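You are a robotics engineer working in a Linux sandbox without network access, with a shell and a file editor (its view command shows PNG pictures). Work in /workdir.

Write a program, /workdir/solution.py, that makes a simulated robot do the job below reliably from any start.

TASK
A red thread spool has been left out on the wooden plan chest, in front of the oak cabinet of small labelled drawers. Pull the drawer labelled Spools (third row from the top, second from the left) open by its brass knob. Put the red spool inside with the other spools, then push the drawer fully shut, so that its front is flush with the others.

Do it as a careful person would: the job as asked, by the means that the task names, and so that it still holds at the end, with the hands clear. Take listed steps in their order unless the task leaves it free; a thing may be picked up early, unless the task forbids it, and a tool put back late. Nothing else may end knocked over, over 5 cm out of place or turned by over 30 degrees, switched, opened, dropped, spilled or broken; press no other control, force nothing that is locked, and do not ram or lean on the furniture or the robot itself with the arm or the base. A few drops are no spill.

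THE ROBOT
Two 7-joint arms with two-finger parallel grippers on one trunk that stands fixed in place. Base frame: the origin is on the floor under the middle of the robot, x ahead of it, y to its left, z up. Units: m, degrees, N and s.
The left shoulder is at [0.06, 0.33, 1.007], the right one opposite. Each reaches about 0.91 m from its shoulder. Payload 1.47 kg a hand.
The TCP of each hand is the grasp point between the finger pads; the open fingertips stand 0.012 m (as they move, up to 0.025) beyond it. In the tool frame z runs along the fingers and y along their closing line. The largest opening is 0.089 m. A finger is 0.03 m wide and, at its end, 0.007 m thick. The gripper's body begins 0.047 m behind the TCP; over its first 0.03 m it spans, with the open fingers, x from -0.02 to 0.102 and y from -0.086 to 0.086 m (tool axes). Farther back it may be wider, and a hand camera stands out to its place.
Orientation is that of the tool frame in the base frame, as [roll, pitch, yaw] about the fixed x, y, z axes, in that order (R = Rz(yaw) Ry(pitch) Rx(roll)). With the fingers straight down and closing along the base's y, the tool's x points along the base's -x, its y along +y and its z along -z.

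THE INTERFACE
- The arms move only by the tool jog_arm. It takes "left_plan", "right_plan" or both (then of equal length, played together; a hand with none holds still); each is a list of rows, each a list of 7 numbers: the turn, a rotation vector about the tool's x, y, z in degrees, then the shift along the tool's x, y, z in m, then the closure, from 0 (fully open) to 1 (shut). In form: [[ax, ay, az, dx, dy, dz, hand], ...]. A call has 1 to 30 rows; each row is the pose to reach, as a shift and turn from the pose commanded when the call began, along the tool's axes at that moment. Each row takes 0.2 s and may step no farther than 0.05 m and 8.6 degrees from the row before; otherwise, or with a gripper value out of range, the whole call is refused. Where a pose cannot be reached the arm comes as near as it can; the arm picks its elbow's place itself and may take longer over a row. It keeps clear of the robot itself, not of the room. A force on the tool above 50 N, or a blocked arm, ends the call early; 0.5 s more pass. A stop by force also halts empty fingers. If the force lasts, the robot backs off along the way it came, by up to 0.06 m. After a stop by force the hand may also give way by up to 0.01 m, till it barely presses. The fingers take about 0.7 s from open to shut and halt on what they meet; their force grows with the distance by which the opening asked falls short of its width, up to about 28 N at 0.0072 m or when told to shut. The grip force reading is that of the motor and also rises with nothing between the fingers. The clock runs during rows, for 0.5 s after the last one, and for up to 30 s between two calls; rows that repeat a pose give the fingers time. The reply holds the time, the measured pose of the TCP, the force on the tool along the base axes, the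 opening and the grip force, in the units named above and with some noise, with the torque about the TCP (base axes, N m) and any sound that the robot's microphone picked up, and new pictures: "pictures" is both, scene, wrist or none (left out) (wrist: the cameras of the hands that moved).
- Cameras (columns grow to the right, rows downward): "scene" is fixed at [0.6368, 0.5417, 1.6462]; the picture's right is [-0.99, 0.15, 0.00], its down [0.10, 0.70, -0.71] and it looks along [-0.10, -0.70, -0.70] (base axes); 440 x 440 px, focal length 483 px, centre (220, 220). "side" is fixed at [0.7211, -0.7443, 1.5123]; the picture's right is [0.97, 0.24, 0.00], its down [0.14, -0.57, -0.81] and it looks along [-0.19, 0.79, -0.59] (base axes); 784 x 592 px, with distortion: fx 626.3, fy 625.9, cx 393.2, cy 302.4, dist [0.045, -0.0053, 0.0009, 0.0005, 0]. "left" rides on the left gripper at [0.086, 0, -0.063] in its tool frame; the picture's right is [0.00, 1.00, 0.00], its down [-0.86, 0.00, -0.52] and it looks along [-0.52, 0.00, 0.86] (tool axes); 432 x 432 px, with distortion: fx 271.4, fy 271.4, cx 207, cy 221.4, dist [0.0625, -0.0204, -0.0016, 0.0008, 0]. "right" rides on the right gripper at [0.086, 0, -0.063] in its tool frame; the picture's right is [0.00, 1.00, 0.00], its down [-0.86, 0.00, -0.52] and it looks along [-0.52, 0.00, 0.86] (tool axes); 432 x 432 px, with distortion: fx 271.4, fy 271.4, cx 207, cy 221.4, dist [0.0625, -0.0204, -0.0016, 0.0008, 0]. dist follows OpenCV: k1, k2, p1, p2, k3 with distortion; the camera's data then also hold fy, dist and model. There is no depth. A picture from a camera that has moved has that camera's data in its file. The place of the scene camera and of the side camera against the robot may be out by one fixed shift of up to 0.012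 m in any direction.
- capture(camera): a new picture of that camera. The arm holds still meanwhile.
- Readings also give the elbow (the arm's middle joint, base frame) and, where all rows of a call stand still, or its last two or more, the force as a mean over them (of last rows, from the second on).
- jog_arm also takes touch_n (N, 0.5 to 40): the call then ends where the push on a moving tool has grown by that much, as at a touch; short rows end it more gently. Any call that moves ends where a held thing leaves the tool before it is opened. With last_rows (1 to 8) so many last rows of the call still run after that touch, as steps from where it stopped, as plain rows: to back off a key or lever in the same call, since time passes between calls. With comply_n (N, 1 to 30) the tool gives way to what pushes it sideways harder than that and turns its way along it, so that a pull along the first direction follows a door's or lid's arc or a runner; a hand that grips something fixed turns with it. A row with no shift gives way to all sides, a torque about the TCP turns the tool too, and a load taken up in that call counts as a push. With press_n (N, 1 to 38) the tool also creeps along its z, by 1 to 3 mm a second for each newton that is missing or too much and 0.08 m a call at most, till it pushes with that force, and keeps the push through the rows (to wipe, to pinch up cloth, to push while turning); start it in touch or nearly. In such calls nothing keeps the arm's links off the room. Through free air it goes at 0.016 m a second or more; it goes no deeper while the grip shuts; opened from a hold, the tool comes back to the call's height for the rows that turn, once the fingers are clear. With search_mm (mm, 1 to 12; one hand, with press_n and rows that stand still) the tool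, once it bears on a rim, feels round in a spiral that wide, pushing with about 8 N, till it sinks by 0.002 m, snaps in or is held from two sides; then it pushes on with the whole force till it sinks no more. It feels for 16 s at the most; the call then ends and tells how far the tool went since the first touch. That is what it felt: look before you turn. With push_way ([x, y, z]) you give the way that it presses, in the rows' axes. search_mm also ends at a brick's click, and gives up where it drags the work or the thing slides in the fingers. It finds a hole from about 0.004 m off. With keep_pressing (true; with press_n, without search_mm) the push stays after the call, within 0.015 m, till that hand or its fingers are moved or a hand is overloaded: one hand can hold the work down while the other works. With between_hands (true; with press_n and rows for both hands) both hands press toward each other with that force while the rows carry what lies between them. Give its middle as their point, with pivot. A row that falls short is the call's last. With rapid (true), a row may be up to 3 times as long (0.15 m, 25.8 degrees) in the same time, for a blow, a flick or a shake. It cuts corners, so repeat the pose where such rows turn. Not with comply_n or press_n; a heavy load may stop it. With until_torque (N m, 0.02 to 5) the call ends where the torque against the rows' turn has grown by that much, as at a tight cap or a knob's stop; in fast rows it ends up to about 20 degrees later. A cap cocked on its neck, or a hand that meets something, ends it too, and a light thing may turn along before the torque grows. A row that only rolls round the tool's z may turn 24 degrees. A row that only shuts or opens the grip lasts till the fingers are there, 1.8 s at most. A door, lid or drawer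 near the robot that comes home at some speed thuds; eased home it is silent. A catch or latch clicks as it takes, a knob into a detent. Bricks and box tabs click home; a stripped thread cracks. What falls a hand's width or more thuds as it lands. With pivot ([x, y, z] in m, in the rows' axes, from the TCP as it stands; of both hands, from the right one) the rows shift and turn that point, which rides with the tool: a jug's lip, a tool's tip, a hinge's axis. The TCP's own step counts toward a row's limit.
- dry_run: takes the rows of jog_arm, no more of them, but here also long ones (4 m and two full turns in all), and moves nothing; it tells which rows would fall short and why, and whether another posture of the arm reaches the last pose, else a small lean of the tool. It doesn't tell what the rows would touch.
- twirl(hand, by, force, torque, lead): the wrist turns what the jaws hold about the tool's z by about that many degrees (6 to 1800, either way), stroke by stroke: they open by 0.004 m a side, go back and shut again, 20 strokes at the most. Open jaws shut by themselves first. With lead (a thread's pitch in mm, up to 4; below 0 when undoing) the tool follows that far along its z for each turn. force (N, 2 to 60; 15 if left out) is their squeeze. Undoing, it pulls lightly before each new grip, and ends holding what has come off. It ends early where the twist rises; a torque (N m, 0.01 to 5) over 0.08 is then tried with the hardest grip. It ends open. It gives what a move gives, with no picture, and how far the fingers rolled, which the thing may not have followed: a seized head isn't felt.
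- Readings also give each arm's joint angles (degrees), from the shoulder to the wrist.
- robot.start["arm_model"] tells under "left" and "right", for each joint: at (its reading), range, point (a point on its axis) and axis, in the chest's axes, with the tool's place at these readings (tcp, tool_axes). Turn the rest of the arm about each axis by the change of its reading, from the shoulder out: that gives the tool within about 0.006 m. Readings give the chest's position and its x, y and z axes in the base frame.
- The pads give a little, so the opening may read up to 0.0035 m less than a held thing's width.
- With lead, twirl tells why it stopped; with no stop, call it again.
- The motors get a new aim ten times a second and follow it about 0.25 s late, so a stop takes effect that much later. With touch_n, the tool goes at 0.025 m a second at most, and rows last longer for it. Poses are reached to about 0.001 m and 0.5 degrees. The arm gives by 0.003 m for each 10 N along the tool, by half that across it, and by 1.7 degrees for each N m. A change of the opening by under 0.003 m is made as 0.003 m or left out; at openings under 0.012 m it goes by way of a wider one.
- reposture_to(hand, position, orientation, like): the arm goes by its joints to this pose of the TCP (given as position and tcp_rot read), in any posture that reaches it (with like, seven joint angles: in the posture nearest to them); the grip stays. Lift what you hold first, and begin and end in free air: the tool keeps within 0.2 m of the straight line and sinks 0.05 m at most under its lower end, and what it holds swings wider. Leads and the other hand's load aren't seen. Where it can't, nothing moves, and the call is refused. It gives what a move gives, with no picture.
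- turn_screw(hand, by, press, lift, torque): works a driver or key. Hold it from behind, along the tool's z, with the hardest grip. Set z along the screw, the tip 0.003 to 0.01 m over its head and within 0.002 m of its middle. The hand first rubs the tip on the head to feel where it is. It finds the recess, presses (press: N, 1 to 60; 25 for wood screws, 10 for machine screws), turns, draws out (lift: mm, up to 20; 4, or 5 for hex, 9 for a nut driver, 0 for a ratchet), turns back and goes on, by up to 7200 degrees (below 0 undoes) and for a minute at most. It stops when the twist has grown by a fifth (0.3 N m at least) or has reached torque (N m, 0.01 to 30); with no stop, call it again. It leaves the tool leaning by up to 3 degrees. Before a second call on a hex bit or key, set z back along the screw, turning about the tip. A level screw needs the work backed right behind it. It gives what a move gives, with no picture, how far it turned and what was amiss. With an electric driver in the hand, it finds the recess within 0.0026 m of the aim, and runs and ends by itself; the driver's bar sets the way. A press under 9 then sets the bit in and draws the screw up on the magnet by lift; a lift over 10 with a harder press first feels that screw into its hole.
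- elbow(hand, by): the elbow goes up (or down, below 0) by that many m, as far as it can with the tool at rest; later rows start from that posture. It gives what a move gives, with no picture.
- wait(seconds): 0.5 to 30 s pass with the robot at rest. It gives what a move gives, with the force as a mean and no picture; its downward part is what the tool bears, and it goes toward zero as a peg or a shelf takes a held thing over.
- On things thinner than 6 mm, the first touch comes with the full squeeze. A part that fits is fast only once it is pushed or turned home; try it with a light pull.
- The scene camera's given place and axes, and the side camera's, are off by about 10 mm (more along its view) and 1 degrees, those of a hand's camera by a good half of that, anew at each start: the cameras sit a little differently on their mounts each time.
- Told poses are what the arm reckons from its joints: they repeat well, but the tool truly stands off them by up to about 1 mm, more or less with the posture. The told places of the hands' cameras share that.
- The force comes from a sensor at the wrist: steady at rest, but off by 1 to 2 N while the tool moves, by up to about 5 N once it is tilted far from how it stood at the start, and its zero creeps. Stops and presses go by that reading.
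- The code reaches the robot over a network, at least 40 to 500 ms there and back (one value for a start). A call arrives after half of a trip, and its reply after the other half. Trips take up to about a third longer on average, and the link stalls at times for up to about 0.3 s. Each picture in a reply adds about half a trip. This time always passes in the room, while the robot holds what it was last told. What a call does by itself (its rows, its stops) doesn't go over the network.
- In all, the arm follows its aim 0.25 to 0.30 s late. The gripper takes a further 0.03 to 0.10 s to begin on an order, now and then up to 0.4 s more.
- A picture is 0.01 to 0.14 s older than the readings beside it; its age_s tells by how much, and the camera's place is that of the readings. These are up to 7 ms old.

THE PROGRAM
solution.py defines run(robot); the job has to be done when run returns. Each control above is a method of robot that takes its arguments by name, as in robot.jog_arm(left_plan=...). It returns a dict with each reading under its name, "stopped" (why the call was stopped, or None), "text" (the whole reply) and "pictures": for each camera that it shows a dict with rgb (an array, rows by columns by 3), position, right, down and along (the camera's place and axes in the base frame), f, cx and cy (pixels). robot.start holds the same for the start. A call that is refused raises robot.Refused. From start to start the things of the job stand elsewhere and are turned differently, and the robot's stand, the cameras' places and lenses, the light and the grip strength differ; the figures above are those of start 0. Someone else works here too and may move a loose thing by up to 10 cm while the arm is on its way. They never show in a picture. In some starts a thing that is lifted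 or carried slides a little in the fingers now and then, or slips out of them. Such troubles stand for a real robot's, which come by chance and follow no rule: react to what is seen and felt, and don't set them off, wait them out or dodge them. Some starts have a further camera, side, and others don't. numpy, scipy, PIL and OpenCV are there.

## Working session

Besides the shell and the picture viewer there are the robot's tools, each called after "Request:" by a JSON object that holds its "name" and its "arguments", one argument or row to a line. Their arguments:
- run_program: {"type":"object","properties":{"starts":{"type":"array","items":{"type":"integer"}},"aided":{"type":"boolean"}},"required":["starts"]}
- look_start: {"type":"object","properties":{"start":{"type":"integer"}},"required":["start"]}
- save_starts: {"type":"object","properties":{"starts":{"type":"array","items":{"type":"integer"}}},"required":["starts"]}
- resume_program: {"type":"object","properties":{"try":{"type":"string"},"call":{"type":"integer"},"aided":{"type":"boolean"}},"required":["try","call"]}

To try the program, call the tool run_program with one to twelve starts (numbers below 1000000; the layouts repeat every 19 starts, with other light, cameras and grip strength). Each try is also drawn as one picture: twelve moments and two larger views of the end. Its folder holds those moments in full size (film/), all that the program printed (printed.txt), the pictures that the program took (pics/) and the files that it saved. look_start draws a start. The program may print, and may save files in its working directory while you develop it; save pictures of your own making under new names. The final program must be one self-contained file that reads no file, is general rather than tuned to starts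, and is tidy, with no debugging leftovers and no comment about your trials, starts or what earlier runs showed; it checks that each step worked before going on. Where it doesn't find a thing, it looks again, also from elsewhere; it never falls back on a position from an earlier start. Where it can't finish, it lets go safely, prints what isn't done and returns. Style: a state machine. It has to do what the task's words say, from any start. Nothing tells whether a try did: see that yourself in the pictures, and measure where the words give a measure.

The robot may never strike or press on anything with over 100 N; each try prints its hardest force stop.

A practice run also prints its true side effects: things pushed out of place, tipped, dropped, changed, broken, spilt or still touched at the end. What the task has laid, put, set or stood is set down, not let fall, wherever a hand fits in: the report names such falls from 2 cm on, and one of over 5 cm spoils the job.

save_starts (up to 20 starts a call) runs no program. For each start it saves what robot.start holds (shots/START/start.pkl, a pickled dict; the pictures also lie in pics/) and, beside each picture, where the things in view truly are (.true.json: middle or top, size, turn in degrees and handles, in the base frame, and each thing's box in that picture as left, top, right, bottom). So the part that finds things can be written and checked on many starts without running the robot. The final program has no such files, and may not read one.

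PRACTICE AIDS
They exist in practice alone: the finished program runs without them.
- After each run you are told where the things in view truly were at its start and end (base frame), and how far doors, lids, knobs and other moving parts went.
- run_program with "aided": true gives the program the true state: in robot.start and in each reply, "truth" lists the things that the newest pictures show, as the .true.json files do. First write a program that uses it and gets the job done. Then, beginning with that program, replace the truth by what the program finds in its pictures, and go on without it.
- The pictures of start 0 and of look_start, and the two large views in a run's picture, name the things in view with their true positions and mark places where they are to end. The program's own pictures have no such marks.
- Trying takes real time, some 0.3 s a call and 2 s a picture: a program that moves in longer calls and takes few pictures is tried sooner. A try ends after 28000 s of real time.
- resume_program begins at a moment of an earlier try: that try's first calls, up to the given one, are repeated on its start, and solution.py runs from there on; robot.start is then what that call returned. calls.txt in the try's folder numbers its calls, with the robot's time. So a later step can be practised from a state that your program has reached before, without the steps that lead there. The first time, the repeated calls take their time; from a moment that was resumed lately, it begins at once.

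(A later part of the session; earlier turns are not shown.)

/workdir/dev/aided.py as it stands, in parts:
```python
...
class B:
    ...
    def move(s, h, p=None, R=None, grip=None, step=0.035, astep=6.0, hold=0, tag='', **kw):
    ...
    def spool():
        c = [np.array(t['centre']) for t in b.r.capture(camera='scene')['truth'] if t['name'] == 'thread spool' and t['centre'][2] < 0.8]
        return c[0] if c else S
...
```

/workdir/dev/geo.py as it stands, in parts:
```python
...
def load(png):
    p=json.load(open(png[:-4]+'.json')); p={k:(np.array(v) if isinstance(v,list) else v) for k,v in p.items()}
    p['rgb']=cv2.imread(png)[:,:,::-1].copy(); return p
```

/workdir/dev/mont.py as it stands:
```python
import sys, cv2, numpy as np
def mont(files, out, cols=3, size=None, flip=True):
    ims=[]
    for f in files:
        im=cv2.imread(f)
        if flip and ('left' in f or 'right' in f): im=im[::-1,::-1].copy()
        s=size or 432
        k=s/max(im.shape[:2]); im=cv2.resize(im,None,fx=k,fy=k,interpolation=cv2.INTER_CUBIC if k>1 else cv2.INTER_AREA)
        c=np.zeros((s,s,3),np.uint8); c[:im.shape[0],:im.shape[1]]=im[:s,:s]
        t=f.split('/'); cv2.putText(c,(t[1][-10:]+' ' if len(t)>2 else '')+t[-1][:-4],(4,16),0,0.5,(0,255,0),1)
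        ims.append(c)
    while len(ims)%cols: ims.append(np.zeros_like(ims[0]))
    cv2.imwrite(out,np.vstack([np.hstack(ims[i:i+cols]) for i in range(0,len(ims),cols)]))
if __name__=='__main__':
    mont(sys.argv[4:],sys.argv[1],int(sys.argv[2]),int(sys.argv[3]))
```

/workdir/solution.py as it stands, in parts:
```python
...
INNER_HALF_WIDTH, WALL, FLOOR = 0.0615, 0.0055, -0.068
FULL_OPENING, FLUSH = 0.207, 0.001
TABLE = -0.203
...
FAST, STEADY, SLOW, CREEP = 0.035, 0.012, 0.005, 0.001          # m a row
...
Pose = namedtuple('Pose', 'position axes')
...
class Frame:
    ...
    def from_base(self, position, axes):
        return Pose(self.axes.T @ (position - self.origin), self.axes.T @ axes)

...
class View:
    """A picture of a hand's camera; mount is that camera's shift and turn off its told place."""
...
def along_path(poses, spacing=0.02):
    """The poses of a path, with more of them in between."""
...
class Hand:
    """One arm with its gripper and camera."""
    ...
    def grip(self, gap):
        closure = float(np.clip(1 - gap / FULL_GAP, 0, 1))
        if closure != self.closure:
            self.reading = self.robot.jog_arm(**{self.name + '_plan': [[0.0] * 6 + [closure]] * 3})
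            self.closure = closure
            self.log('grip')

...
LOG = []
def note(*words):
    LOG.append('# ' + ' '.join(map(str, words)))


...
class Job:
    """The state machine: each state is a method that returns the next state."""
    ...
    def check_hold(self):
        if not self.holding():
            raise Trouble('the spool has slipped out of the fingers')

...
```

View /workdir/runs/009_start105/film.png

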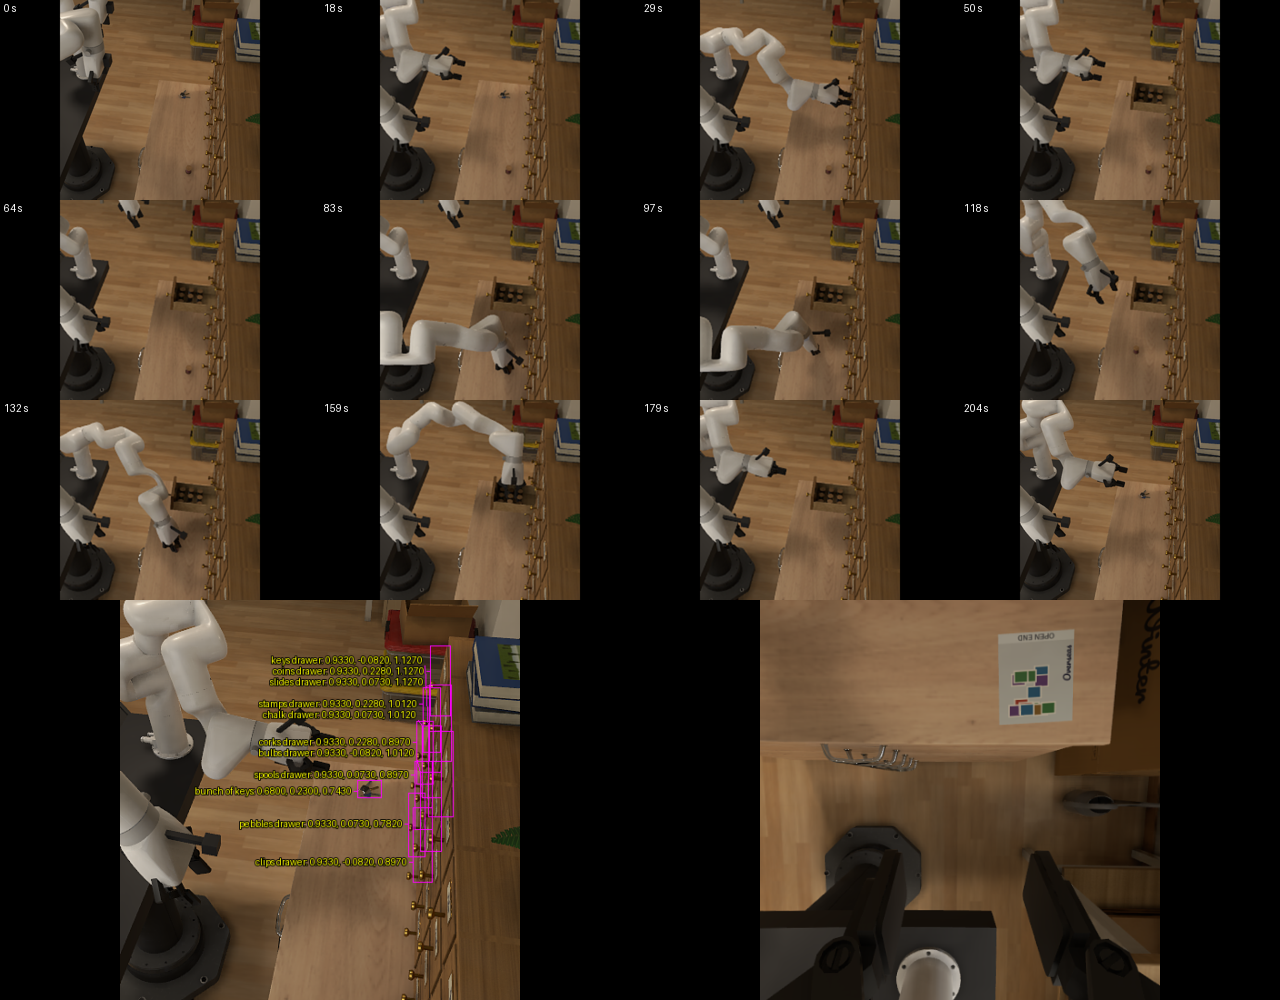

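```bash
cd /workdir; f(){ sed -E 's/ \[-?1[0-9]{2}\.[0-9], / [/; s/Spool\(centre=array//; s/, axis=array//; s/Grasp\(spool=//' | cut -c1-${1:-150}; }; echo 101; awk '$1+0>55 && $1+0<135 || /^#/' runs/009_start101/log.txt | sed -n '13,62p' | f; echo 109;  awk '$1+0>120 && $1+0<150' runs/009_start109/log.txt | f; for s in 106 108 109; do echo $s; grep -E "^# (seen|search|pick|choose|carry)" runs/009_start$s/log.txt | f 100; done
```

```text
101
55.4 jog left [-0.473   0.2602  0.1719] [-25.2, 0.0] F[0.3, 0.0, -0.1] g0.0887 q[ -6 -46  -4 140   2  62 -10] ez1.25  
57.5 jog right [-0.355  -0.3493  0.099 ] [-36.6, 12.3] F[0.2, 0.2, -0.4] g0.0887 q[ -8 -26  20 143  19  25 -14] ez1.29  
# seen ([-0.1469, -0.3204, -0.185 ])([0., 0., 1.])) 0.9459783434867859
# choose_grasp
# pick_up
# ([-0.1469, -0.3204, -0.185 ])([0., 0., 1.])), azimuth=11.018241923103316, lean=25, width=0.028) 0.05620541369898057
60.0 jog right [-0.3022 -0.3515  0.1   ] [-24.9, 11.2] F[0.1, 0.3, -0.4] g0.0887 q[-15 -10  24 124   7  41  -5] ez1.30  
61.4 grip right [-0.3021 -0.3515  0.1002] [-25.0, 11.2] F[0.0, 0.0, -0.4] g0.058 q[-15 -10  24 124   7  41  -5] ez1.30  
63.5 jog right [-0.2527 -0.3407 -0.0747] [-25.1, 11.2] F[0.2, 0.4, 0.0] g0.058 q[-10  16  20 126 -17  14  12] ez1.28  
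# seen ([-0.1474, -0.3211, -0.185 ])([0., 0., 1.])) 0.9391189813613892
65.3 jog right [-0.1719 -0.3265 -0.1251] [-25.1, 11.2] F[0.4, 0.1, -0.5] g0.058 q[ -4  34  15 106 -24  16  17] ez1.22  
# seen ([-0.1474, -0.3211, -0.185 ])([0., 0., 1.])) 0.934154212474823
68.7 jog right [-0.1528 -0.3222 -0.1648] [-25.1, 11.2] F[0.4, 0.3, -0.3] g0.058 q[ -2  42  12 101 -26  14  18] ez1.19  
70.3 grip right [-0.1529 -0.322  -0.1649] [-25.1, 10.8] F[0.3, 0.3, -0.3] g0.0275 q[ -1  42  12 101 -26  14  19] ez1.19  
# carry
71.5 jog right [-0.1533 -0.3216 -0.1505] [-24.7, 11.4] F[0.2, 0.6, -0.4] g0.0275 q[ -2  40  13 101 -25  16  17] ez1.20  
74.1 jog right [-0.1554 -0.2273 -0.1503] [-25.1, 18.7] F[0.3, 0.4, -0.4] g0.0275 q[  5  44  15  95 -26  19  17] ez1.18  
78.6 jog right [-0.155  -0.2264 -0.165 ] [-25.1, 18.7] F[0.2, 0.4, 0.1] g0.0275 q[  6  46  14  94 -26  17  18] ez1.18 stopped in row 19 (right hand): 
# above 0.0005163758077690594
80.0 grip right [-0.1558 -0.2269 -0.1648] [-25.1, 18.7] F[0.2, 0.3, -0.2] g0.0345 q[  6  46  14  94 -26  17  18] ez1.18  
81.4 grip right [-0.1558 -0.2269 -0.1648] [-25.1, 18.7] F[0.1, 0.3, -0.2] g0.0585 q[  6  46  14  94 -26  17  18] ez1.18  
83.1 jog right [-0.1735 -0.2327 -0.1249] [-25.1, 18.7] F[0.3, 0.3, -0.3] g0.0585 q[  4  38  16 100 -25  19  17] ez1.21  
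84.5 jog right [-0.2532 -0.2607 -0.0739] [-25.2, 18.7] F[0.5, 0.3, 0.0] g0.0585 q[ -3  19  21 122 -20  16  15] ez1.27  
86.5 jog right [-0.2995 -0.275   0.1005] [-25.2, 18.7] F[0.1, 0.3, -0.3] g0.0585 q[-10  -6  28 119   4  41  -3] ez1.30  
89.1 jog right [-0.4744 -0.5014  0.1757] [-24.6, 0.0] F[0.4, 0.4, 0.0] g0.0585 q[-18 -46   4 138  10  64 -17] ez1.25  
# search_table
92.3 jog left [-0.3424 -0.0998  0.0995] [-37.1, -33.3] F[-0.1, 0.2, 0.1] g0.0887 q[ 12  -6  21 127   5  22  -4] ez1.30  
# seen ([-0.1487, -0.2255, -0.185 ])([0., 0., 1.])) 0.9611636400222778
# choose_grasp
# gap ([-0.1093, -0.0355, -0.05  ])([0., 0., 1.])), azimuth=-80, lean=30, width=0.028) 0.003186980263900933
# pick_up
# ([-0.1487, -0.2255, -0.185 ])([0., 0., 1.])), azimuth=-33.19591733422001, lean=30, width=0.028) 0.014911417373167271
94.8 jog left [-0.2886 -0.1332  0.1001] [-30.0, -33.3] F[0.0, -0.3, 0.0] g0.0887 q[ 12   9  22 106  -6  36   4] ez1.29  
96.5 grip left [-0.2887 -0.1331  0.1002] [-30.1, -33.2] F[0.1, -0.3, -0.2] g0.058 q[ 12   9  22 106  -6  36   4] ez1.29  
98.5 jog left [-0.2482 -0.161  -0.0808] [-29.7, -33.2] F[-0.2, -0.2, -0.2] g0.058 q[ 20  32  13 105 -19  15  14] ez1.23  
# seen ([-0.1493, -0.2251, -0.185 ])([0., 0., 1.])) 0.8996986150741577
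100.5 jog left [-0.1748 -0.2076 -0.1268] [-29.9, -32.6] F[0.0, 0.4, -0.2] g0.058 q[ 24  52  11  78 -19  22  12] ez1.15  
# seen ([-0.1092, -0.2574, -0.185 ])([0., 0., 1.])) 0.8638394474983215
# choose_grasp
103.5 jog left [-0.1935 -0.1957 -0.0876] [-30.0, -32.6] F[-0.2, -0.4, 0.1] g0.058 q[ 23  44  12  86 -18  22  12] ez1.18  
104.9 jog left [-0.2666 -0.1474 -0.0402] [-30.1, -32.6] F[-0.3, 0.0, -0.1] g0.058 q[ 18  24  15 110 -16  17  12] ez1.25  
106.7 jog left [-0.3096 -0.1213  0.1008] [-30.0, -32.6] F[0.0, 0.0, -0.1] g0.058 q[ 12   4  22 112  -3  34   2] ez1.30  
110.2 jog left [-0.4723  0.2598  0.1757] [-24.9, -0.3] F[-0.5, 0.0, -0.3] g0.058 q[ -6 -46  -3 138   1  62 -10] ez1.25  
# pick_up
# ([-0.1092, -0.2574, -0.185 ])([0., 0., 1.])), azimuth=15.29481172032059, lean=25, width=0.028) 0.04477204376137607
112.8 jog right [-0.2616 -0.2985  0.1008] [-25.4, 15.7] F[0.1, 0.1, -0.1] g0.0585 q[-11   0  27 113   0  41   0] ez1.30  
114.8 jog right [-0.2144 -0.2863 -0.0758] [-25.0, 15.5] F[0.1, 0.2, 0.2] g0.0585 q[ -5  24  21 114 -21  19  15] ez1.25  
# seen ([-0.1101, -0.2564, -0.185 ])([0., 0., 1.])) 0.935737133026123
116.8 jog right [-0.1344 -0.2626 -0.1253] [-24.8, 15.0] F[0.2, 0.2, 0.0] g0.0585 q[  2  43  16  92 -24  23  16] ez1.19  
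# seen ([-0.1107, -0.2566, -0.185 ])([0., 0., 1.])) 0.9380632638931274
109
121.1 jog left [-0.1786 -0.2146 -0.1277] [-29.9, -18.2] F[-0.9, -0.7, -0.6] g0.0576 q[ 29  51  15  77 -44  30  52] ez1.15  
124.4 jog left [-0.1571 -0.2222 -0.1663] [-29.9, -18.2] F[0.0, -0.8, -0.6] g0.0576 q[ 30  60  14  68 -44  30  51] ez1.11  
126.0 grip left [-0.1572 -0.2222 -0.1662] [-29.9, -18.2] F[0.0, -0.8, -0.4] g0.0274 q[ 30  60  14  68 -44  30  51] ez1.11  
127.3 jog left [-0.157  -0.2231 -0.1516] [-29.9, -18.5] F[-0.7, -0.6, -0.8] g0.0274 q[ 31  59  14  68 -43  31  50] ez1.12  
128.7 jog left [-0.1587 -0.2075 -0.1518] [-30.0, -18.2] F[-0.9, -0.3, -0.6] g0.0274 q[ 29  56  14  73 -44  29  50] ez1.13  
133.2 jog left [-0.1264 -0.1449  0.0516] [-30.3, -37.0] F[-0.4, -0.4, -1.2] g0.0266 q[  7  42  37  73 -29  44   9] ez1.20  
136.2 jog left [-0.1128 -0.026   0.0525] [-29.8, -65.2] F[-0.2, -0.1, -1.1] g0.0266 q[-18  45  56  76 -20  52 -36] ez1.19  
138.0 jog left [-0.1097 -0.0257  0.0179] [-30.0, -85.1] F[-0.2, 0.3, -1.5] g0.0263 q[-15  56  58  64 -20  63 -58] ez1.15  
141.4 jog left [-0.1107 -0.0257 -0.0164] [-30.0, -85.0] F[0.0, 0.1, -0.5] g0.0263 q[-16  57  57  68 -21  59 -58] ez1.14  
145.1 jog left [-0.1102 -0.0255 -0.0278] [-30.0, -85.0] F[-0.1, -0.2, -0.5] g0.0263 q[-16  58  57  69 -21  58 -58] ez1.14 stopped in row 16 (left hand
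146.7 jog left [-0.1102 -0.0255 -0.0278] [-30.0, -85.0] F[0.0, -0.1, -0.4] g0.0263 q[-16  58  57  69 -21  58 -58] ez1.14 stopped in row 5 (left hand):
148.1 grip left [-0.1102 -0.0255 -0.0278] [-30.0, -84.5] F[-0.1, 0.0, -1.0] g0.0335 q[-17  58  57  70 -21  57 -58] ez1.14  
106
# search_table
# seen ([-0.1341, -0.3229, -0.185 ])([0., 0., 1.])) 0.9570755362510681
# choose_grasp
# pick_up
# seen ([-0.1325, -0.3219, -0.185 ])([0., 0., 1.])) 0.8852708339691162
# seen None 0.5445730686187744
# search_table
# seen ([-0.2256, -0.287 , -0.185 ])([0., 0., 1.])) 0.9414575695991516
# choose_grasp
# pick_up
# seen ([-0.226 , -0.2874, -0.185 ])([0., 0., 1.])) 0.8861464858055115
# seen ([-0.227 , -0.2866, -0.185 ])([0., 0., 1.])) 0.9125466346740723
# carry
108
# search_table
# seen ([-0.133 , -0.3232, -0.185 ])([0., 0., 1.])) 0.9519850611686707
# choose_grasp
# pick_up
# seen ([-0.1348, -0.3224, -0.185 ])([0., 0., 1.])) 0.8896979093551636
# seen ([-0.1934, -0.2946, -0.185 ])([0., 0., 1.])) 0.7449618577957153
# choose_grasp
# pick_up
# seen ([-0.2033, -0.2915, -0.185 ])([0., 0., 1.])) 0.8929820656776428
# choose_grasp
# pick_up
# seen ([-0.2028, -0.2919, -0.185 ])([0., 0., 1.])) 0.8947893977165222
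# seen ([-0.2032, -0.2915, -0.185 ])([0., 0., 1.])) 0.9261947870254517
# carry
109
# search_table
# seen ([-0.1417, -0.3226, -0.185 ])([0., 0., 1.])) 0.937330424785614
# choose_grasp
# pick_up
# seen ([-0.1429, -0.3228, -0.185 ])([0., 0., 1.])) 0.9344602823257446
# seen None 0.4202490746974945
# search_table
# seen ([-0.1521, -0.4104, -0.185 ])([0., 0., 1.])) 0.9383611679077148
# choose_grasp
# pick_up
# seen ([-0.1534, -0.4097, -0.185 ])([0., 0., 1.])) 0.9414399862289429
# seen ([-0.154 , -0.4097, -0.185 ])([0., 0., 1.])) 0.9376799464225769
# carry
# search_table
# seen ([-0.1501, -0.2252, -0.185 ])([0., 0., 1.])) 0.925236165523529
# choose_grasp
# pick_up
# seen ([-0.1499, -0.2246, -0.185 ])([0., 0., 1.])) 0.8997281193733215
# seen ([-0.1504, -0.2244, -0.185 ])([0., 0., 1.])) 0.86162930727005
# carry
```

```bash
cd /workdir; ls runs/009_start109/pics/*.png | tail -12 | tr '\n' ' '; cat dev/crop.py; python3 dev/mont.py dev/a.png 3 432 $(ls runs/009_start109/pics/*left.png | tail -9 | head -6)
```

```text
runs/009_start109/pics/075_right.png runs/009_start109/pics/086_left.png runs/009_start109/pics/091_left.png runs/009_start109/pics/093_left.png runs/009_start109/pics/098_left.png runs/009_start109/pics/100_left.png runs/009_start109/pics/103_left.png runs/009_start109/pics/105_left.png runs/009_start109/pics/107_left.png runs/009_start109/pics/119_left.png runs/009_start109/pics/125_left.png runs/009_start109/pics/136_left.png import sys, cv2, numpy as np
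out,cols=sys.argv[1],int(sys.argv[2]); ims=[]
for f in sys.argv[3:]:
    im=cv2.imread(f)[230:400,122:292]; im=(255*(im/255.)**0.6).astype(np.uint8)
    im=cv2.resize(im,None,fx=2,fy=2,interpolation=cv2.INTER_CUBIC); t=f.split('/')
    cv2.putText(im,t[1][-10:]+' '+t[-1][:-4],(4,16),0,0.5,(0,255,0),1); ims.append(im)
while len(ims)%cols: ims.append(np.zeros_like(ims[0]))
cv2.imwrite(out,np.vstack([np.hstack(ims[i:i+cols]) for i in range(0,len(ims),cols)]))
```

View /workdir/dev/a.png

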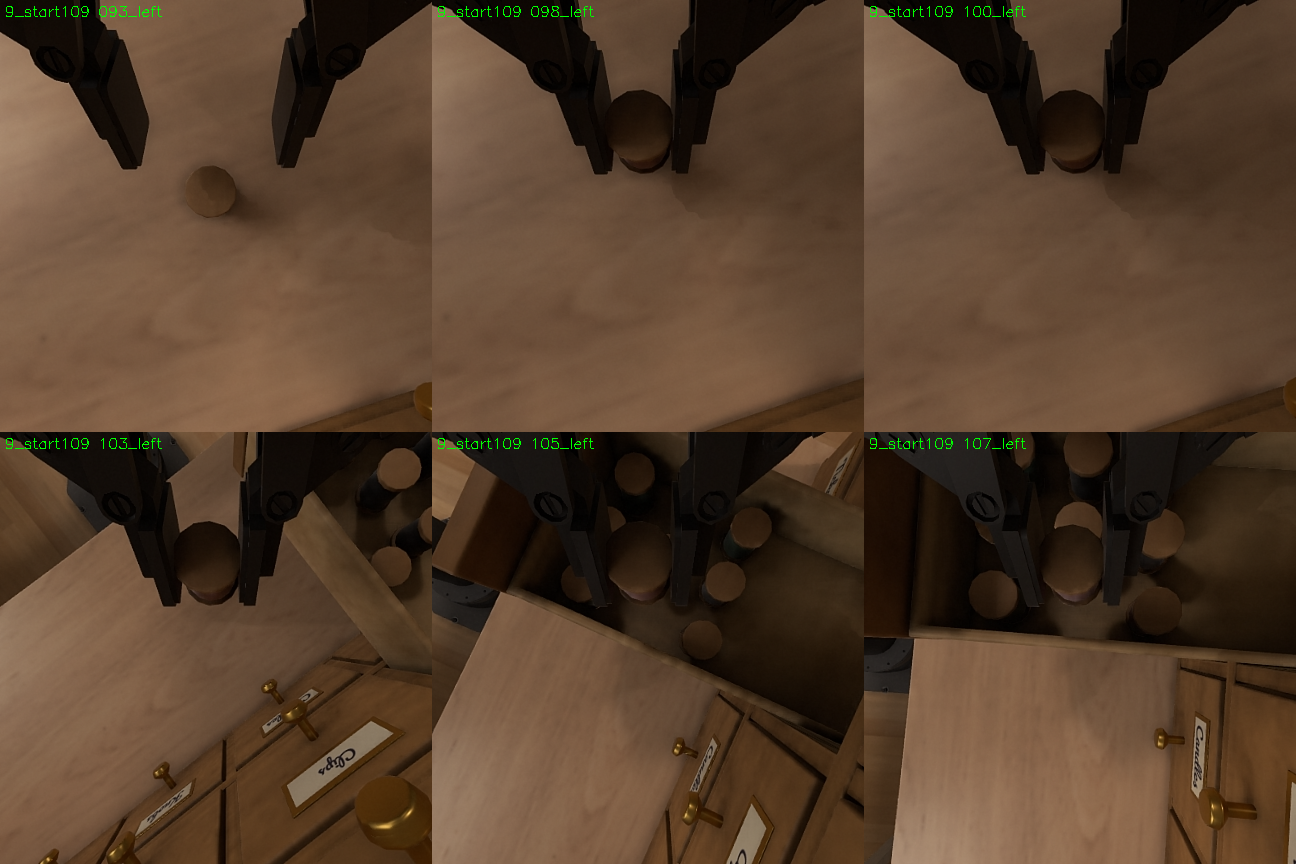

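```bash
cd /workdir; sed -i 's/^FULL_OPENING, FLUSH = 0.207, 0.001/FULL_OPENING, FLUSH = 0.207, 0.002/' solution.py; cp solution.py dev/master.py
cat > dev/inj_drop.py <<'E'


# ---- practice harness: lets the spool fall at a chosen point of the left hand's carry
import os, re
def run(robot):
    np.set_printoptions(precision=4, suppress=True, linewidth=200, legacy='1.25')
    n = int((re.findall(r'start(\d+)', os.getcwd()) or [0])[-1])
    k = n % 100
    table = [(-3, 0.5, 12), (-3, 0.75, -12), (-3, 1.0, 8), (-2, 0.3, -8), (-2, 0.65, 5), (-2, 0.85, 5), (-2, 1.0, 6), (-1, 0.6, -6), (-3, 0.35, 25), (-3, 0.9, 20)]
    leg, share, tilt = table[k % len(table)]
    done = []
    class J(Job):
        def carry(self):
            hand, _, route, drop = self.plan
            if done or drop.spool.centre[2] < FLOOR:
                return Job.carry(self)
            done.append(1)
            for pose in route[:leg]:
                self.trail.append(pose); hand.move(pose, STEADY)
            self.trail.append(route[leg])
            path = list(along_path([route[leg - 1], route[leg]], 0.002))
            p = path[int(share * (len(path) - 1))]
            hand.move(Pose(p.position, p.axes @ Rotation.from_euler('y', tilt, degrees=True).as_matrix()), STEADY)
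            hand.grip(0.034); hand.grip(0.0)
            print('cwd', os.getcwd()[-20:], 'dropped at', hand.pose.position.round(3))
            self.check_hold()
            return Job.carry(self)
    look = Hand.look
    def spy(self):
        reply = self.robot.capture(camera=self.name)
        for t in reply.get('truth') or []:
            if 'thread' in str(t.get('name', '')):
                note('truth', self.frame.from_base(np.array(t['middle']), np.eye(3)).position, {a: b for a, b in t.items() if a not in ('name', 'middle', 'box')})
        return View(reply['pictures'][self.name], self.mount, self.frame)
    Hand.look = spy
    try:
        J(robot).run()
    finally:
        open('log.txt', 'w').write('\n'.join(LOG))
E
python3 - <<'E'
import json,glob
f=glob.glob('/workdir/shots/0/pics/*side*.true.json')[0]
d=json.load(open(f)); print(type(d)); L=d if isinstance(d,list) else d.get('things',d)
print([t for t in L if 'thread' in str(t)])
E
grep -n "truth" dev/aided.py | head -5
```

```text
<class 'dict'>
[{'name': 'thread spool', 'centre': [0.694, -0.25, 0.758], 'size': [0.028, 0.027, 0.036], 'yaw': 0.0, 'tilt': 0, 'foot_top_z': [0.74, 0.776], 'box': [449, 524, 472, 558]}]
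71:        pickle.dump({'pic': pic, 'state': {k: v for k, v in s.last.items() if k != 'pictures'}, 'truth': rep.get('truth')}, open(f'shot_{s.n:02d}_{cam}_{tag}.pkl', 'wb'))
87:    T = {t['name']: t for t in robot.start['truth']}
90:        c = [np.array(t['centre']) for t in b.r.capture(camera='scene')['truth'] if t['name'] == 'thread spool' and t['centre'][2] < 0.8]
```

```bash
cd /workdir; python3 - <<'E'
s=open('dev/inj_drop.py').read()
s=s.replace("np.array(t['middle']), np.eye(3)).position, {a: b for a, b in t.items() if a not in ('name', 'middle', 'box')})","np.array(t['centre']), np.eye(3)).position, 'yaw', t.get('yaw'), 'tilt', t.get('tilt'), t.get('size'))")
open('dev/inj_drop.py','w').write(s)
E
cat dev/master.py dev/inj_drop.py > solution.py; python3 -c "import solution"
```

```text
(no output)
```

Request:
{"name": "run_program", "arguments": {
  "starts": [200,201,202,203,204,205,206,207],
  "aided": true
}}

```text
start 200: the program ran to its end; ended at 172 s after 104 calls; force stops 0; side effects: none; picture: runs/010_start200/film.png
truly, at the start (base frame, m): spools drawer middle [0.933, 0.073, 0.897], slid to 0.0 (shut 0.0, open 0.21); thread spool middle [0.74, -0.25, 0.758], turned 0.0 degrees
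truly, at the end (base frame, m): spools drawer middle [0.933, 0.073, 0.897], slid to 0.0 (shut 0.0, open 0.21); thread spool middle [0.792, -0.198, 0.753], turned -72.0 degrees; bulbs drawer middle [0.933, -0.082, 1.012], slid to 0.0 (shut 0.0, open 0.21); keys drawer middle [0.933, -0.082, 1.127], slid to 0.0 (shut 0.0, open 0.21); chalk drawer middle [0.933, 0.073, 1.012], slid to 0.0 (shut 0.0, open 0.21); clips drawer middle [0.933, -0.082, 0.897], slid to 0.0 (shut 0.0, open 0.21); slides drawer middle [0.933, 0.073, 1.127], slid to 0.0 (shut 0.0, open 0.21); hooks drawer middle [0.933, -0.237, 1.012], slid to 0.0 (shut 0.0, open 0.21); batteries drawer middle [0.933, -0.237, 1.127], slid to 0.0 (shut 0.0, open 0.21); fuses drawer middle [0.933, -0.237, 0.897], slid to 0.0 (shut 0.0, open 0.21); candles drawer middle [0.933, -0.082, 0.782], slid to -0.0 (shut 0.0, open 0.21); bunch of keys middle [0.68, 0.23, 0.743], turned 30.0 degrees; stamps drawer middle [0.933, 0.228, 1.012], slid to 0.0 (shut 0.0, open 0.21); pebbles drawer middle [0.933, 0.073, 0.782], slid to 0.0 (shut 0.0, open 0.21); stamp album middle [0.98, 0.09, 1.227], turned -88.0 degrees; top plan chest drawer middle [0.755, -0.16, 0.636], slid to 0.0 (shut 0.0, open 0.513)
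truly, parts that move: spools drawer slides from 0 (shut) to 210 (open) mm: 0 at the start, 0 to 206 on the way, 0 at the end; chalk drawer slides from 0 (shut) to 210 (open) mm: 0 at the start, 0 to 0 on the way, 0 at the end; clips drawer slides from 0 (shut) to 210 (open) mm: 0 at the start, 0 to 0 on the way, 0 at the end; bulbs drawer slides from 0 (shut) to 210 (open) mm: 0 at the start, 0 to 0 on the way, 0 at the end; corks drawer slides from 0 (shut) to 210 (open) mm: 0 at the start, 0 to 0 on the way, 0 at the end; pebbles drawer slides from 0 (shut) to 210 (open) mm: 0 at the start, 0 to 0 on the way, 0 at the end; stamps drawer slides from 0 (shut) to 210 (open) mm: 0 at the start, 0 to 0 on the way, 0 at the end; slides drawer slides from 0 (shut) to 210 (open) mm: 0 at the start, 0 to 0 on the way, 0 at the end
r took [ 0.741 -0.251] up az -33 lean 25
l took [ 0.673 -0.15 ] up az -28 lean 30
cwd ir/runs/010_start200 dropped at [-0.141 -0.176 -0.05 ]
carry: the spool has slipped out of the fingers
No hand can take the spool where it is.
No hand can take the spool where it is.
Not done: the red spool was not seen to be in the Spools drawer.

start 201: the program ran to its end; ended at 257 s after 135 calls; force stops 0; side effects: none; picture: runs/010_start201/film.png
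truly, at the start (base frame, m): spools drawer middle [0.933, 0.173, 0.897], slid to 0.0 (shut 0.0, open 0.21); thread spool middle [0.691, -0.15, 0.758], turned 0.0 degrees
truly, at the end (base frame, m): spools drawer middle [0.933, 0.173, 0.897], slid to -0.0 (shut 0.0, open 0.21); thread spool middle [0.921, 0.136, 0.888], turned 5.0 degrees; bunch of keys middle [0.631, 0.33, 0.743], turned 30.0 degrees; chalk drawer middle [0.933, 0.173, 1.012], slid to 0.0 (shut 0.0, open 0.21); slides drawer middle [0.933, 0.173, 1.127], slid to 0.0 (shut 0.0, open 0.21); bulbs drawer middle [0.933, 0.018, 1.012], slid to 0.0 (shut 0.0, open 0.21); stamps drawer middle [0.933, 0.327, 1.012], slid to 0.0 (shut 0.0, open 0.21); keys drawer middle [0.933, 0.018, 1.127], slid to 0.0 (shut 0.0, open 0.21); coins drawer middle [0.933, 0.327, 1.127], slid to 0.0 (shut 0.0, open 0.21); clips drawer middle [0.933, 0.018, 0.897], slid to 0.0 (shut 0.0, open 0.21); corks drawer middle [0.933, 0.327, 0.897], slid to 0.0 (shut 0.0, open 0.21); pebbles drawer middle [0.933, 0.173, 0.782], slid to 0.0 (shut 0.0, open 0.21); bag with stamps middle [0.63, -0.42, 0.74], its own corners [[0.559, -0.489, 0.74], [0.708, -0.481, 0.74], [0.701, -0.351, 0.74], [0.552, -0.359, 0.74]], 100% lying open
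truly, parts that move: spools drawer slides from 0 (shut) to 210 (open) mm: 0 at the start, 0 to 209.3 on the way, -0 at the end; chalk drawer slides from 0 (shut) to 210 (open) mm: 0 at the start, 0 to 0 on the way, 0 at the end; clips drawer slides from 0 (shut) to 210 (open) mm: 0 at the start, 0 to 0 on the way, 0 at the end; bulbs drawer slides from 0 (shut) to 210 (open) mm: 0 at the start, 0 to 0 on the way, 0 at the end; corks drawer slides from 0 (shut) to 210 (open) mm: 0 at the start, 0 to 0 on the way, 0 at the end; pebbles drawer slides from 0 (shut) to 210 (open) mm: 0 at the start, 0 to 0 on the way, 0 at the end; stamps drawer slides from 0 (shut) to 210 (open) mm: 0 at the start, 0 to 0 on the way, 0 at the end; slides drawer slides from 0 (shut) to 210 (open) mm: 0 at the start, 0 to 0 on the way, 0 at the end
r took [ 0.737 -0.181] up az 13 lean 30
l took [ 0.672 -0.052] up az -32 lean 30
cwd ir/runs/010_start201 dropped at [-0.134 -0.162  0.   ]
carry: the spool has slipped out of the fingers
l took [0.609 0.004] LYING az -18 lean 30
Done: the red spool is in the Spools drawer, and the drawer is shut.

start 202: the program ran to its end; ended at 275 s after 152 calls; force stops 0; side effects: none; picture: runs/010_start202/film.png
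truly, at the start (base frame, m): spools drawer middle [0.933, 0.073, 0.897], slid to 0.0 (shut 0.0, open 0.21); thread spool middle [0.734, -0.25, 0.758], turned 0.0 degrees
truly, at the end (base frame, m): spools drawer middle [0.933, 0.073, 0.897], slid to -0.0 (shut 0.0, open 0.21); thread spool middle [0.919, 0.04, 0.888], turned 5.0 degrees; bunch of keys middle [0.674, 0.23, 0.743], turned 30.0 degrees; chalk drawer middle [0.933, 0.073, 1.012], slid to 0.0 (shut 0.0, open 0.21); slides drawer middle [0.933, 0.073, 1.127], slid to 0.0 (shut 0.0, open 0.21); stamps drawer middle [0.933, 0.228, 1.012], slid to 0.0 (shut 0.0, open 0.21); bulbs drawer middle [0.933, -0.082, 1.012], slid to 0.0 (shut 0.0, open 0.21); coins drawer middle [0.933, 0.228, 1.127], slid to 0.0 (shut 0.0, open 0.21); keys drawer middle [0.933, -0.082, 1.127], slid to 0.0 (shut 0.0, open 0.21); corks drawer middle [0.933, 0.228, 0.897], slid to 0.0 (shut 0.0, open 0.21); clips drawer middle [0.933, -0.082, 0.897], slid to 0.0 (shut 0.0, open 0.21); pebbles drawer middle [0.933, 0.073, 0.782], slid to 0.0 (shut 0.0, open 0.21)
truly, parts that move: spools drawer slides from 0 (shut) to 210 (open) mm: 0 at the start, 0 to 205.5 on the way, -0 at the end; chalk drawer slides from 0 (shut) to 210 (open) mm: 0 at the start, 0 to 0 on the way, 0 at the end; corks drawer slides from 0 (shut) to 210 (open) mm: 0 at the start, 0 to 0 on the way, 0 at the end; stamps drawer slides from 0 (shut) to 210 (open) mm: 0 at the start, 0 to 0 on the way, 0 at the end; clips drawer slides from 0 (shut) to 210 (open) mm: 0 at the start, 0 to 0 on the way, 0 at the end; pebbles drawer slides from 0 (shut) to 210 (open) mm: 0 at the start, 0 to 0 on the way, 0 at the end; bulbs drawer slides from 0 (shut) to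 210 (open) mm: 0 at the start, 0 to 0 on the way, 0 at the end; slides drawer slides from 0 (shut) to 210 (open) mm: 0 at the start, 0 to 0 on the way, 0 at the end
r took [ 0.734 -0.25 ] up az 7 lean 30
l took [ 0.676 -0.152] up az -18 lean 30
cwd ir/runs/010_start202 dropped at [-0.126 -0.144  0.052]
carry: the spool has slipped out of the fingers
r took [ 0.8   -0.221] LYING az -18 lean 55
l took [ 0.68  -0.151] LYING az 6 lean 25
Done: the red spool is in the Spools drawer, and the drawer is shut.

start 203: the program ran to its end; ended at 209 s after 123 calls; force stops 0; side effects: none; picture: runs/010_start203/film.png
truly, at the start (base frame, m): spools drawer middle [0.933, 0.123, 0.897], slid to 0.0 (shut 0.0, open 0.21); thread spool middle [0.688, -0.2, 0.758], turned 0.0 degrees
truly, at the end (base frame, m): spools drawer middle [0.933, 0.123, 0.897], slid to -0.0 (shut 0.0, open 0.21); thread spool middle [0.921, 0.081, 0.888], turned 5.0 degrees; bunch of keys middle [0.628, 0.28, 0.743], turned 30.0 degrees; chalk drawer middle [0.933, 0.123, 1.012], slid to 0.0 (shut 0.0, open 0.21); slides drawer middle [0.933, 0.123, 1.127], slid to 0.0 (shut 0.0, open 0.21); stamps drawer middle [0.933, 0.277, 1.012], slid to 0.0 (shut 0.0, open 0.21); bulbs drawer middle [0.933, -0.032, 1.012], slid to 0.0 (shut 0.0, open 0.21); coins drawer middle [0.933, 0.277, 1.127], slid to 0.0 (shut 0.0, open 0.21); keys drawer middle [0.933, -0.032, 1.127], slid to 0.0 (shut 0.0, open 0.21); corks drawer middle [0.933, 0.277, 0.897], slid to 0.0 (shut 0.0, open 0.21); clips drawer middle [0.933, -0.032, 0.897], slid to 0.0 (shut 0.0, open 0.21); pebbles drawer middle [0.933, 0.123, 0.782], slid to 0.0 (shut 0.0, open 0.21)
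truly, parts that move: spools drawer slides from 0 (shut) to 210 (open) mm: 0 at the start, 0 to 206.2 on the way, -0 at the end; chalk drawer slides from 0 (shut) to 210 (open) mm: 0 at the start, 0 to 0 on the way, 0 at the end; clips drawer slides from 0 (shut) to 210 (open) mm: 0 at the start, 0 to 0 on the way, 0 at the end; bulbs drawer slides from 0 (shut) to 210 (open) mm: 0 at the start, 0 to 0 on the way, 0 at the end; corks drawer slides from 0 (shut) to 210 (open) mm: 0 at the start, 0 to 0 on the way, 0 at the end; pebbles drawer slides from 0 (shut) to 210 (open) mm: 0 at the start, 0 to 0 on the way, 0 at the end; stamps drawer slides from 0 (shut) to 210 (open) mm: 0 at the start, 0 to 0 on the way, 0 at the end; slides drawer slides from 0 (shut) to 210 (open) mm: 0 at the start, 0 to 0 on the way, 0 at the end
l took [ 0.688 -0.198] up az -40 lean 30
carry: the left hand was stopped: stopped in row 18 (left hand): the held thing left the tool; the commanded pose is now the measu
r took [0.667 0.031] LYING az 18 lean 62
l took [ 0.674 -0.101] LYING az -30 lean 30
Done: the red spool is in the Spools drawer, and the drawer is shut.

start 204: the program ran to its end; ended at 230 s after 119 calls; force stops 0; side effects: none; picture: runs/010_start204/film.png
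truly, at the start (base frame, m): spools drawer middle [0.933, 0.073, 0.897], slid to 0.0 (shut 0.0, open 0.21); thread spool middle [0.679, -0.25, 0.758], turned 0.0 degrees
truly, at the end (base frame, m): spools drawer middle [0.933, 0.073, 0.897], slid to 0.0 (shut 0.0, open 0.21); thread spool middle [0.812, -0.219, 0.753], turned 0.0 degrees; hooks drawer middle [0.933, -0.237, 1.012], slid to 0.0 (shut 0.0, open 0.21); batteries drawer middle [0.933, -0.237, 1.127], slid to 0.0 (shut 0.0, open 0.21); fuses drawer middle [0.933, -0.237, 0.897], slid to 0.0 (shut 0.0, open 0.21); disks drawer middle [0.933, -0.393, 1.012], slid to 0.0 (shut 0.0, open 0.21); film drawer middle [0.933, -0.393, 1.127], slid to 0.0 (shut 0.0, open 0.21); bulbs drawer middle [0.933, -0.082, 1.012], slid to 0.0 (shut 0.0, open 0.21); keys drawer middle [0.933, -0.082, 1.127], slid to 0.0 (shut 0.0, open 0.21); erasers drawer middle [0.933, -0.393, 0.897], slid to 0.0 (shut 0.0, open 0.21); bag with stamps middle [0.63, -0.52, 0.74], its own corners [[0.559, -0.589, 0.74], [0.708, -0.581, 0.74], [0.701, -0.451, 0.74], [0.552, -0.459, 0.74]], 100% lying open; clips drawer middle [0.933, -0.082, 0.897], slid to 0.0 (shut 0.0, open 0.21); knobs drawer middle [0.933, -0.237, 0.782], slid to -0.0 (shut 0.0, open 0.21)
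truly, parts that move: spools drawer slides from 0 (shut) to 210 (open) mm: 0 at the start, 0 to 207.1 on the way, 0 at the end; chalk drawer slides from 0 (shut) to 210 (open) mm: 0 at the start, 0 to 0 on the way, 0 at the end; bulbs drawer slides from 0 (shut) to 210 (open) mm: 0 at the start, 0 to 0 on the way, 0 at the end; clips drawer slides from 0 (shut) to 210 (open) mm: 0 at the start, 0 to 0 on the way, 0 at the end; stamps drawer slides from 0 (shut) to 210 (open) mm: 0 at the start, 0 to 0 on the way, 0 at the end; corks drawer slides from 0 (shut) to 210 (open) mm: 0 at the start, 0 to 0 on the way, 0 at the end; slides drawer slides from 0 (shut) to 210 (open) mm: 0 at the start, 0 to 0 on the way, 0 at the end; pebbles drawer slides from 0 (shut) to 210 (open) mm: 0 at the start, 0 to 0 on the way, 0 at the end
r took [ 0.681 -0.249] up az 7 lean 25
l took [ 0.628 -0.203] up az -43 lean 30
cwd ir/runs/010_start204 dropped at [-0.119 -0.07   0.052]
carry: the spool has slipped out of the fingers
No hand can take the spool where it is.
No hand can take the spool where it is.
Not done: the red spool was not seen to be in the Spools drawer.

start 205: the program ran to its end; ended at 146 s after 77 calls; force stops 0; side effects: spool was dropped, not set down; thread spool was let fall 5 cm into its place; picture: runs/010_start205/film.png
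truly, at the start (base frame, m): spools drawer middle [0.933, 0.173, 0.897], slid to 0.0 (shut 0.0, open 0.21); thread spool middle [0.703, -0.15, 0.758], turned 0.0 degrees
truly, at the end (base frame, m): spools drawer middle [0.933, 0.173, 0.897], slid to -0.0 (shut 0.0, open 0.21); thread spool middle [0.936, 0.159, 0.893], turned 43.0 degrees; bunch of keys middle [0.643, 0.33, 0.743], turned 30.0 degrees; chalk drawer middle [0.933, 0.173, 1.012], slid to 0.0 (shut 0.0, open 0.21); slides drawer middle [0.933, 0.173, 1.127], slid to 0.0 (shut 0.0, open 0.21); bulbs drawer middle [0.933, 0.018, 1.012], slid to 0.0 (shut 0.0, open 0.21); stamps drawer middle [0.933, 0.327, 1.012], slid to 0.0 (shut 0.0, open 0.21); keys drawer middle [0.933, 0.018, 1.127], slid to 0.0 (shut 0.0, open 0.21); coins drawer middle [0.933, 0.327, 1.127], slid to 0.0 (shut 0.0, open 0.21); clips drawer middle [0.933, 0.018, 0.897], slid to 0.0 (shut 0.0, open 0.21); corks drawer middle [0.933, 0.327, 0.897], slid to 0.0 (shut 0.0, open 0.21); pebbles drawer middle [0.933, 0.173, 0.782], slid to 0.0 (shut 0.0, open 0.21); bag with stamps middle [0.63, -0.42, 0.74], its own corners [[0.559, -0.489, 0.74], [0.708, -0.481, 0.74], [0.701, -0.351, 0.74], [0.552, -0.359, 0.74]], 100% lying open
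truly, parts that move: spools drawer slides from 0 (shut) to 210 (open) mm: 0 at the start, 0 to 205.4 on the way, -0 at the end; chalk drawer slides from 0 (shut) to 210 (open) mm: 0 at the start, 0 to 0 on the way, 0 at the end; clips drawer slides from 0 (shut) to 210 (open) mm: 0 at the start, 0 to 0 on the way, 0 at the end; bulbs drawer slides from 0 (shut) to 210 (open) mm: 0 at the start, 0 to 0 on the way, 0 at the end; corks drawer slides from 0 (shut) to 210 (open) mm: 0 at the start, 0 to 0 on the way, 0 at the end; stamps drawer slides from 0 (shut) to 210 (open) mm: 0 at the start, 0 to 0 on the way, 0 at the end; pebbles drawer slides from 0 (shut) to 210 (open) mm: 0 at the start, 0 to 0 on the way, 0 at the end; slides drawer slides from 0 (shut) to 210 (open) mm: 0 at the start, 0 to 0 on the way, 0 at the end
l took [ 0.703 -0.146] up az -37 lean 30
cwd ir/runs/010_start205 dropped at [-0.115 -0.045  0.051]
carry: the spool has slipped out of the fingers
Done: the red spool is in the Spools drawer, and the drawer is shut.

start 206: the program ran to its end; ended at 212 s after 124 calls; force stops 0; side effects: spool was dropped, not set down; thread spool was let fall 7 cm into its place; picture: runs/010_start206/film.png
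truly, at the start (base frame, m): spools drawer middle [0.983, 0.123, 0.897], slid to 0.0 (shut 0.0, open 0.21); thread spool middle [0.723, -0.2, 0.758], turned 0.0 degrees
truly, at the end (base frame, m): spools drawer middle [0.983, 0.123, 0.897], slid to -0.0 (shut 0.0, open 0.21); thread spool middle [0.972, 0.088, 0.893], turned -50.0 degrees; bunch of keys middle [0.663, 0.28, 0.743], turned 30.0 degrees; chalk drawer middle [0.983, 0.123, 1.012], slid to 0.0 (shut 0.0, open 0.21); slides drawer middle [0.983, 0.123, 1.127], slid to 0.0 (shut 0.0, open 0.21); bulbs drawer middle [0.983, -0.032, 1.012], slid to 0.0 (shut 0.0, open 0.21); stamps drawer middle [0.983, 0.277, 1.012], slid to 0.0 (shut 0.0, open 0.21); keys drawer middle [0.983, -0.032, 1.127], slid to 0.0 (shut 0.0, open 0.21); coins drawer middle [0.983, 0.277, 1.127], slid to 0.0 (shut 0.0, open 0.21); clips drawer middle [0.983, -0.032, 0.897], slid to 0.0 (shut 0.0, open 0.21); corks drawer middle [0.983, 0.277, 0.897], slid to 0.0 (shut 0.0, open 0.21); pebbles drawer middle [0.983, 0.123, 0.782], slid to 0.0 (shut 0.0, open 0.21)
truly, parts that move: spools drawer slides from 0 (shut) to 210 (open) mm: 0 at the start, 0 to 207 on the way, -0 at the end; chalk drawer slides from 0 (shut) to 210 (open) mm: 0 at the start, 0 to 0 on the way, 0 at the end; corks drawer slides from 0 (shut) to 210 (open) mm: 0 at the start, 0 to 0 on the way, 0 at the end; stamps drawer slides from 0 (shut) to 210 (open) mm: 0 at the start, 0 to 0 on the way, 0 at the end; clips drawer slides from 0 (shut) to 210 (open) mm: 0 at the start, 0 to 0 on the way, 0 at the end; bulbs drawer slides from 0 (shut) to 210 (open) mm: 0 at the start, 0 to 0 on the way, 0 at the end; pebbles drawer slides from 0 (shut) to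 210 (open) mm: 0 at the start, 0 to 0 on the way, 0 at the end; slides drawer slides from 0 (shut) to 210 (open) mm: 0 at the start, 0 to 0 on the way, 0 at the end
r took [ 0.722 -0.197] up az 11 lean 25
r took [ 0.763 -0.021] up az 23 lean 25
l took [ 0.726 -0.105] up az -33 lean 30
cwd ir/runs/010_start206 dropped at [-0.115 -0.028  0.052]
carry: the spool has slipped out of the fingers
Done: the red spool is in the Spools drawer, and the drawer is shut.

start 207: the program ran to its end; ended at 132 s after 72 calls; force stops 0; side effects: spool was dropped, not set down; thread spool was let fall 6 cm into its place; picture: runs/010_start207/film.png
truly, at the start (base frame, m): spools drawer middle [0.933, 0.173, 0.897], slid to 0.0 (shut 0.0, open 0.21); thread spool middle [0.719, -0.15, 0.758], turned 0.0 degrees
truly, at the end (base frame, m): spools drawer middle [0.933, 0.173, 0.897], slid to -0.0 (shut 0.0, open 0.21); thread spool middle [0.918, 0.157, 0.893], turned -39.0 degrees; bunch of keys middle [0.659, 0.33, 0.743], turned 30.0 degrees; chalk drawer middle [0.933, 0.173, 1.012], slid to 0.0 (shut 0.0, open 0.21); slides drawer middle [0.933, 0.173, 1.127], slid to 0.0 (shut 0.0, open 0.21); stamps drawer middle [0.933, 0.327, 1.012], slid to 0.0 (shut 0.0, open 0.21); bulbs drawer middle [0.933, 0.018, 1.012], slid to 0.0 (shut 0.0, open 0.21); coins drawer middle [0.933, 0.327, 1.127], slid to 0.0 (shut 0.0, open 0.21); keys drawer middle [0.933, 0.018, 1.127], slid to 0.0 (shut 0.0, open 0.21); corks drawer middle [0.933, 0.327, 0.897], slid to 0.0 (shut 0.0, open 0.21); clips drawer middle [0.933, 0.018, 0.897], slid to 0.0 (shut 0.0, open 0.21); pebbles drawer middle [0.933, 0.173, 0.782], slid to 0.0 (shut 0.0, open 0.21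); bag with stamps middle [0.63, -0.42, 0.74], its own corners [[0.559, -0.489, 0.74], [0.708, -0.481, 0.74], [0.701, -0.351, 0.74], [0.552, -0.359, 0.74]], 100% lying open
truly, parts that move: spools drawer slides from 0 (shut) to 210 (open) mm: 0 at the start, 0 to 207.2 on the way, -0 at the end; chalk drawer slides from 0 (shut) to 210 (open) mm: 0 at the start, 0 to 0 on the way, 0 at the end; clips drawer slides from 0 (shut) to 210 (open) mm: 0 at the start, 0 to 0 on the way, 0 at the end; corks drawer slides from 0 (shut) to 210 (open) mm: 0 at the start, 0 to 0 on the way, 0 at the end; bulbs drawer slides from 0 (shut) to 210 (open) mm: 0 at the start, 0 to 0 on the way, 0 at the end; stamps drawer slides from 0 (shut) to 210 (open) mm: 0 at the start, 0 to 0 on the way, 0 at the end; pebbles drawer slides from 0 (shut) to 210 (open) mm: 0 at the start, 0 to 0 on the way, 0 at the end; slides drawer slides from 0 (shut) to 210 (open) mm: 0 at the start, 0 to 0 on the way, 0 at the end
l took [ 0.721 -0.15 ] up az -36 lean 30
cwd ir/runs/010_start207 dropped at [-0.111 -0.025  0.033]
carry: the spool has slipped out of the fingers
Done: the red spool is in the Spools drawer, and the drawer is shut.
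```

```bash
cd /workdir; python3 - <<'E'
import cv2,glob,numpy as np,re
ims=[]
for s in (205,206,207):
    fs=sorted(glob.glob(f'runs/010_start{s}/pics/*left.png'))
    f=fs[-3]
    im=cv2.imread(f)[::-1,::-1][100:400,60:360]; im=(255*(im/255.)**0.55).astype(np.uint8); im=cv2.resize(im,(430,430),interpolation=cv2.INTER_CUBIC); cv2.putText(im,f[9:],(4,16),0,0.5,(0,255,0),1); ims.append(im)
cv2.imwrite('dev/a.png',np.hstack(ims))
E
for s in 200 204; do echo $s; grep -E "^# (seen|truth|tops)" runs/010_start$s/log.txt | tail -5 | sed -E 's/Spool\(centre=array//; s/, axis=array//' | cut -c1-130; done; for s in 201 202 203; do echo $s; grep -E "^# (seen|truth|tops|above|gap)" runs/010_start$s/log.txt | tail -22 | grep -vE "truth.*tilt 0" | sed -E 's/Spool\(centre=array//; s/, axis=array//; s/\[\(.*\)\]//' | cut -c1-110 | awk '!/truth/ || !(c++%3)'; done
```

```text
200
# truth [-0.064   0.0399 -0.0484] yaw 0.0 tilt 0 [0.028, 0.027, 0.036]
# truth [-0.0628 -0.0441 -0.0484] yaw -173.0 tilt 0 [0.028, 0.027, 0.036]
# truth [-0.0314 -0.2711 -0.1884] yaw -72.0 tilt 90 [0.028, 0.027, 0.036]
# truth [-0.0314 -0.2711 -0.1884] yaw -72.0 tilt 90 [0.028, 0.027, 0.036]
# seen ([-0.0312, -0.2706, -0.189 ])([0.9511, 0.309 , 0.    ])) 0.9102376699447632
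204
# truth [-0.0664  0.0416 -0.0488] yaw 0.0 tilt 0 [0.028, 0.027, 0.036]
# truth [-0.0645 -0.0424 -0.0488] yaw -173.0 tilt 0 [0.028, 0.027, 0.036]
# truth [-0.0127 -0.2904 -0.1888] yaw 0.0 tilt 90 [0.028, 0.027, 0.036]
# truth [-0.0127 -0.2904 -0.1888] yaw 0.0 tilt 90 [0.028, 0.027, 0.036]
# seen ([-0.0151, -0.2897, -0.189 ])([-0.1045,  0.9945,  0.    ])) 0.7730016112327576
201
# above -0.00045970483937980006
# truth [-0.1106 -0.0363 -0.0536] yaw 5.0 tilt 90 [0.028, 0.027, 0.036]
# tops 8  red 0.8385406
202
# above 0.00011022633456365255
# truth [-0.1105 -0.0325 -0.0542] yaw 5.0 tilt 90 [0.028, 0.027, 0.036]
# tops 8  red 0.8037086
203
# above 0.0003584425805859756
# truth [-0.1095 -0.0423 -0.053 ] yaw 5.0 tilt 90 [0.028, 0.027, 0.036]
# tops 8  red 0.8436665
```

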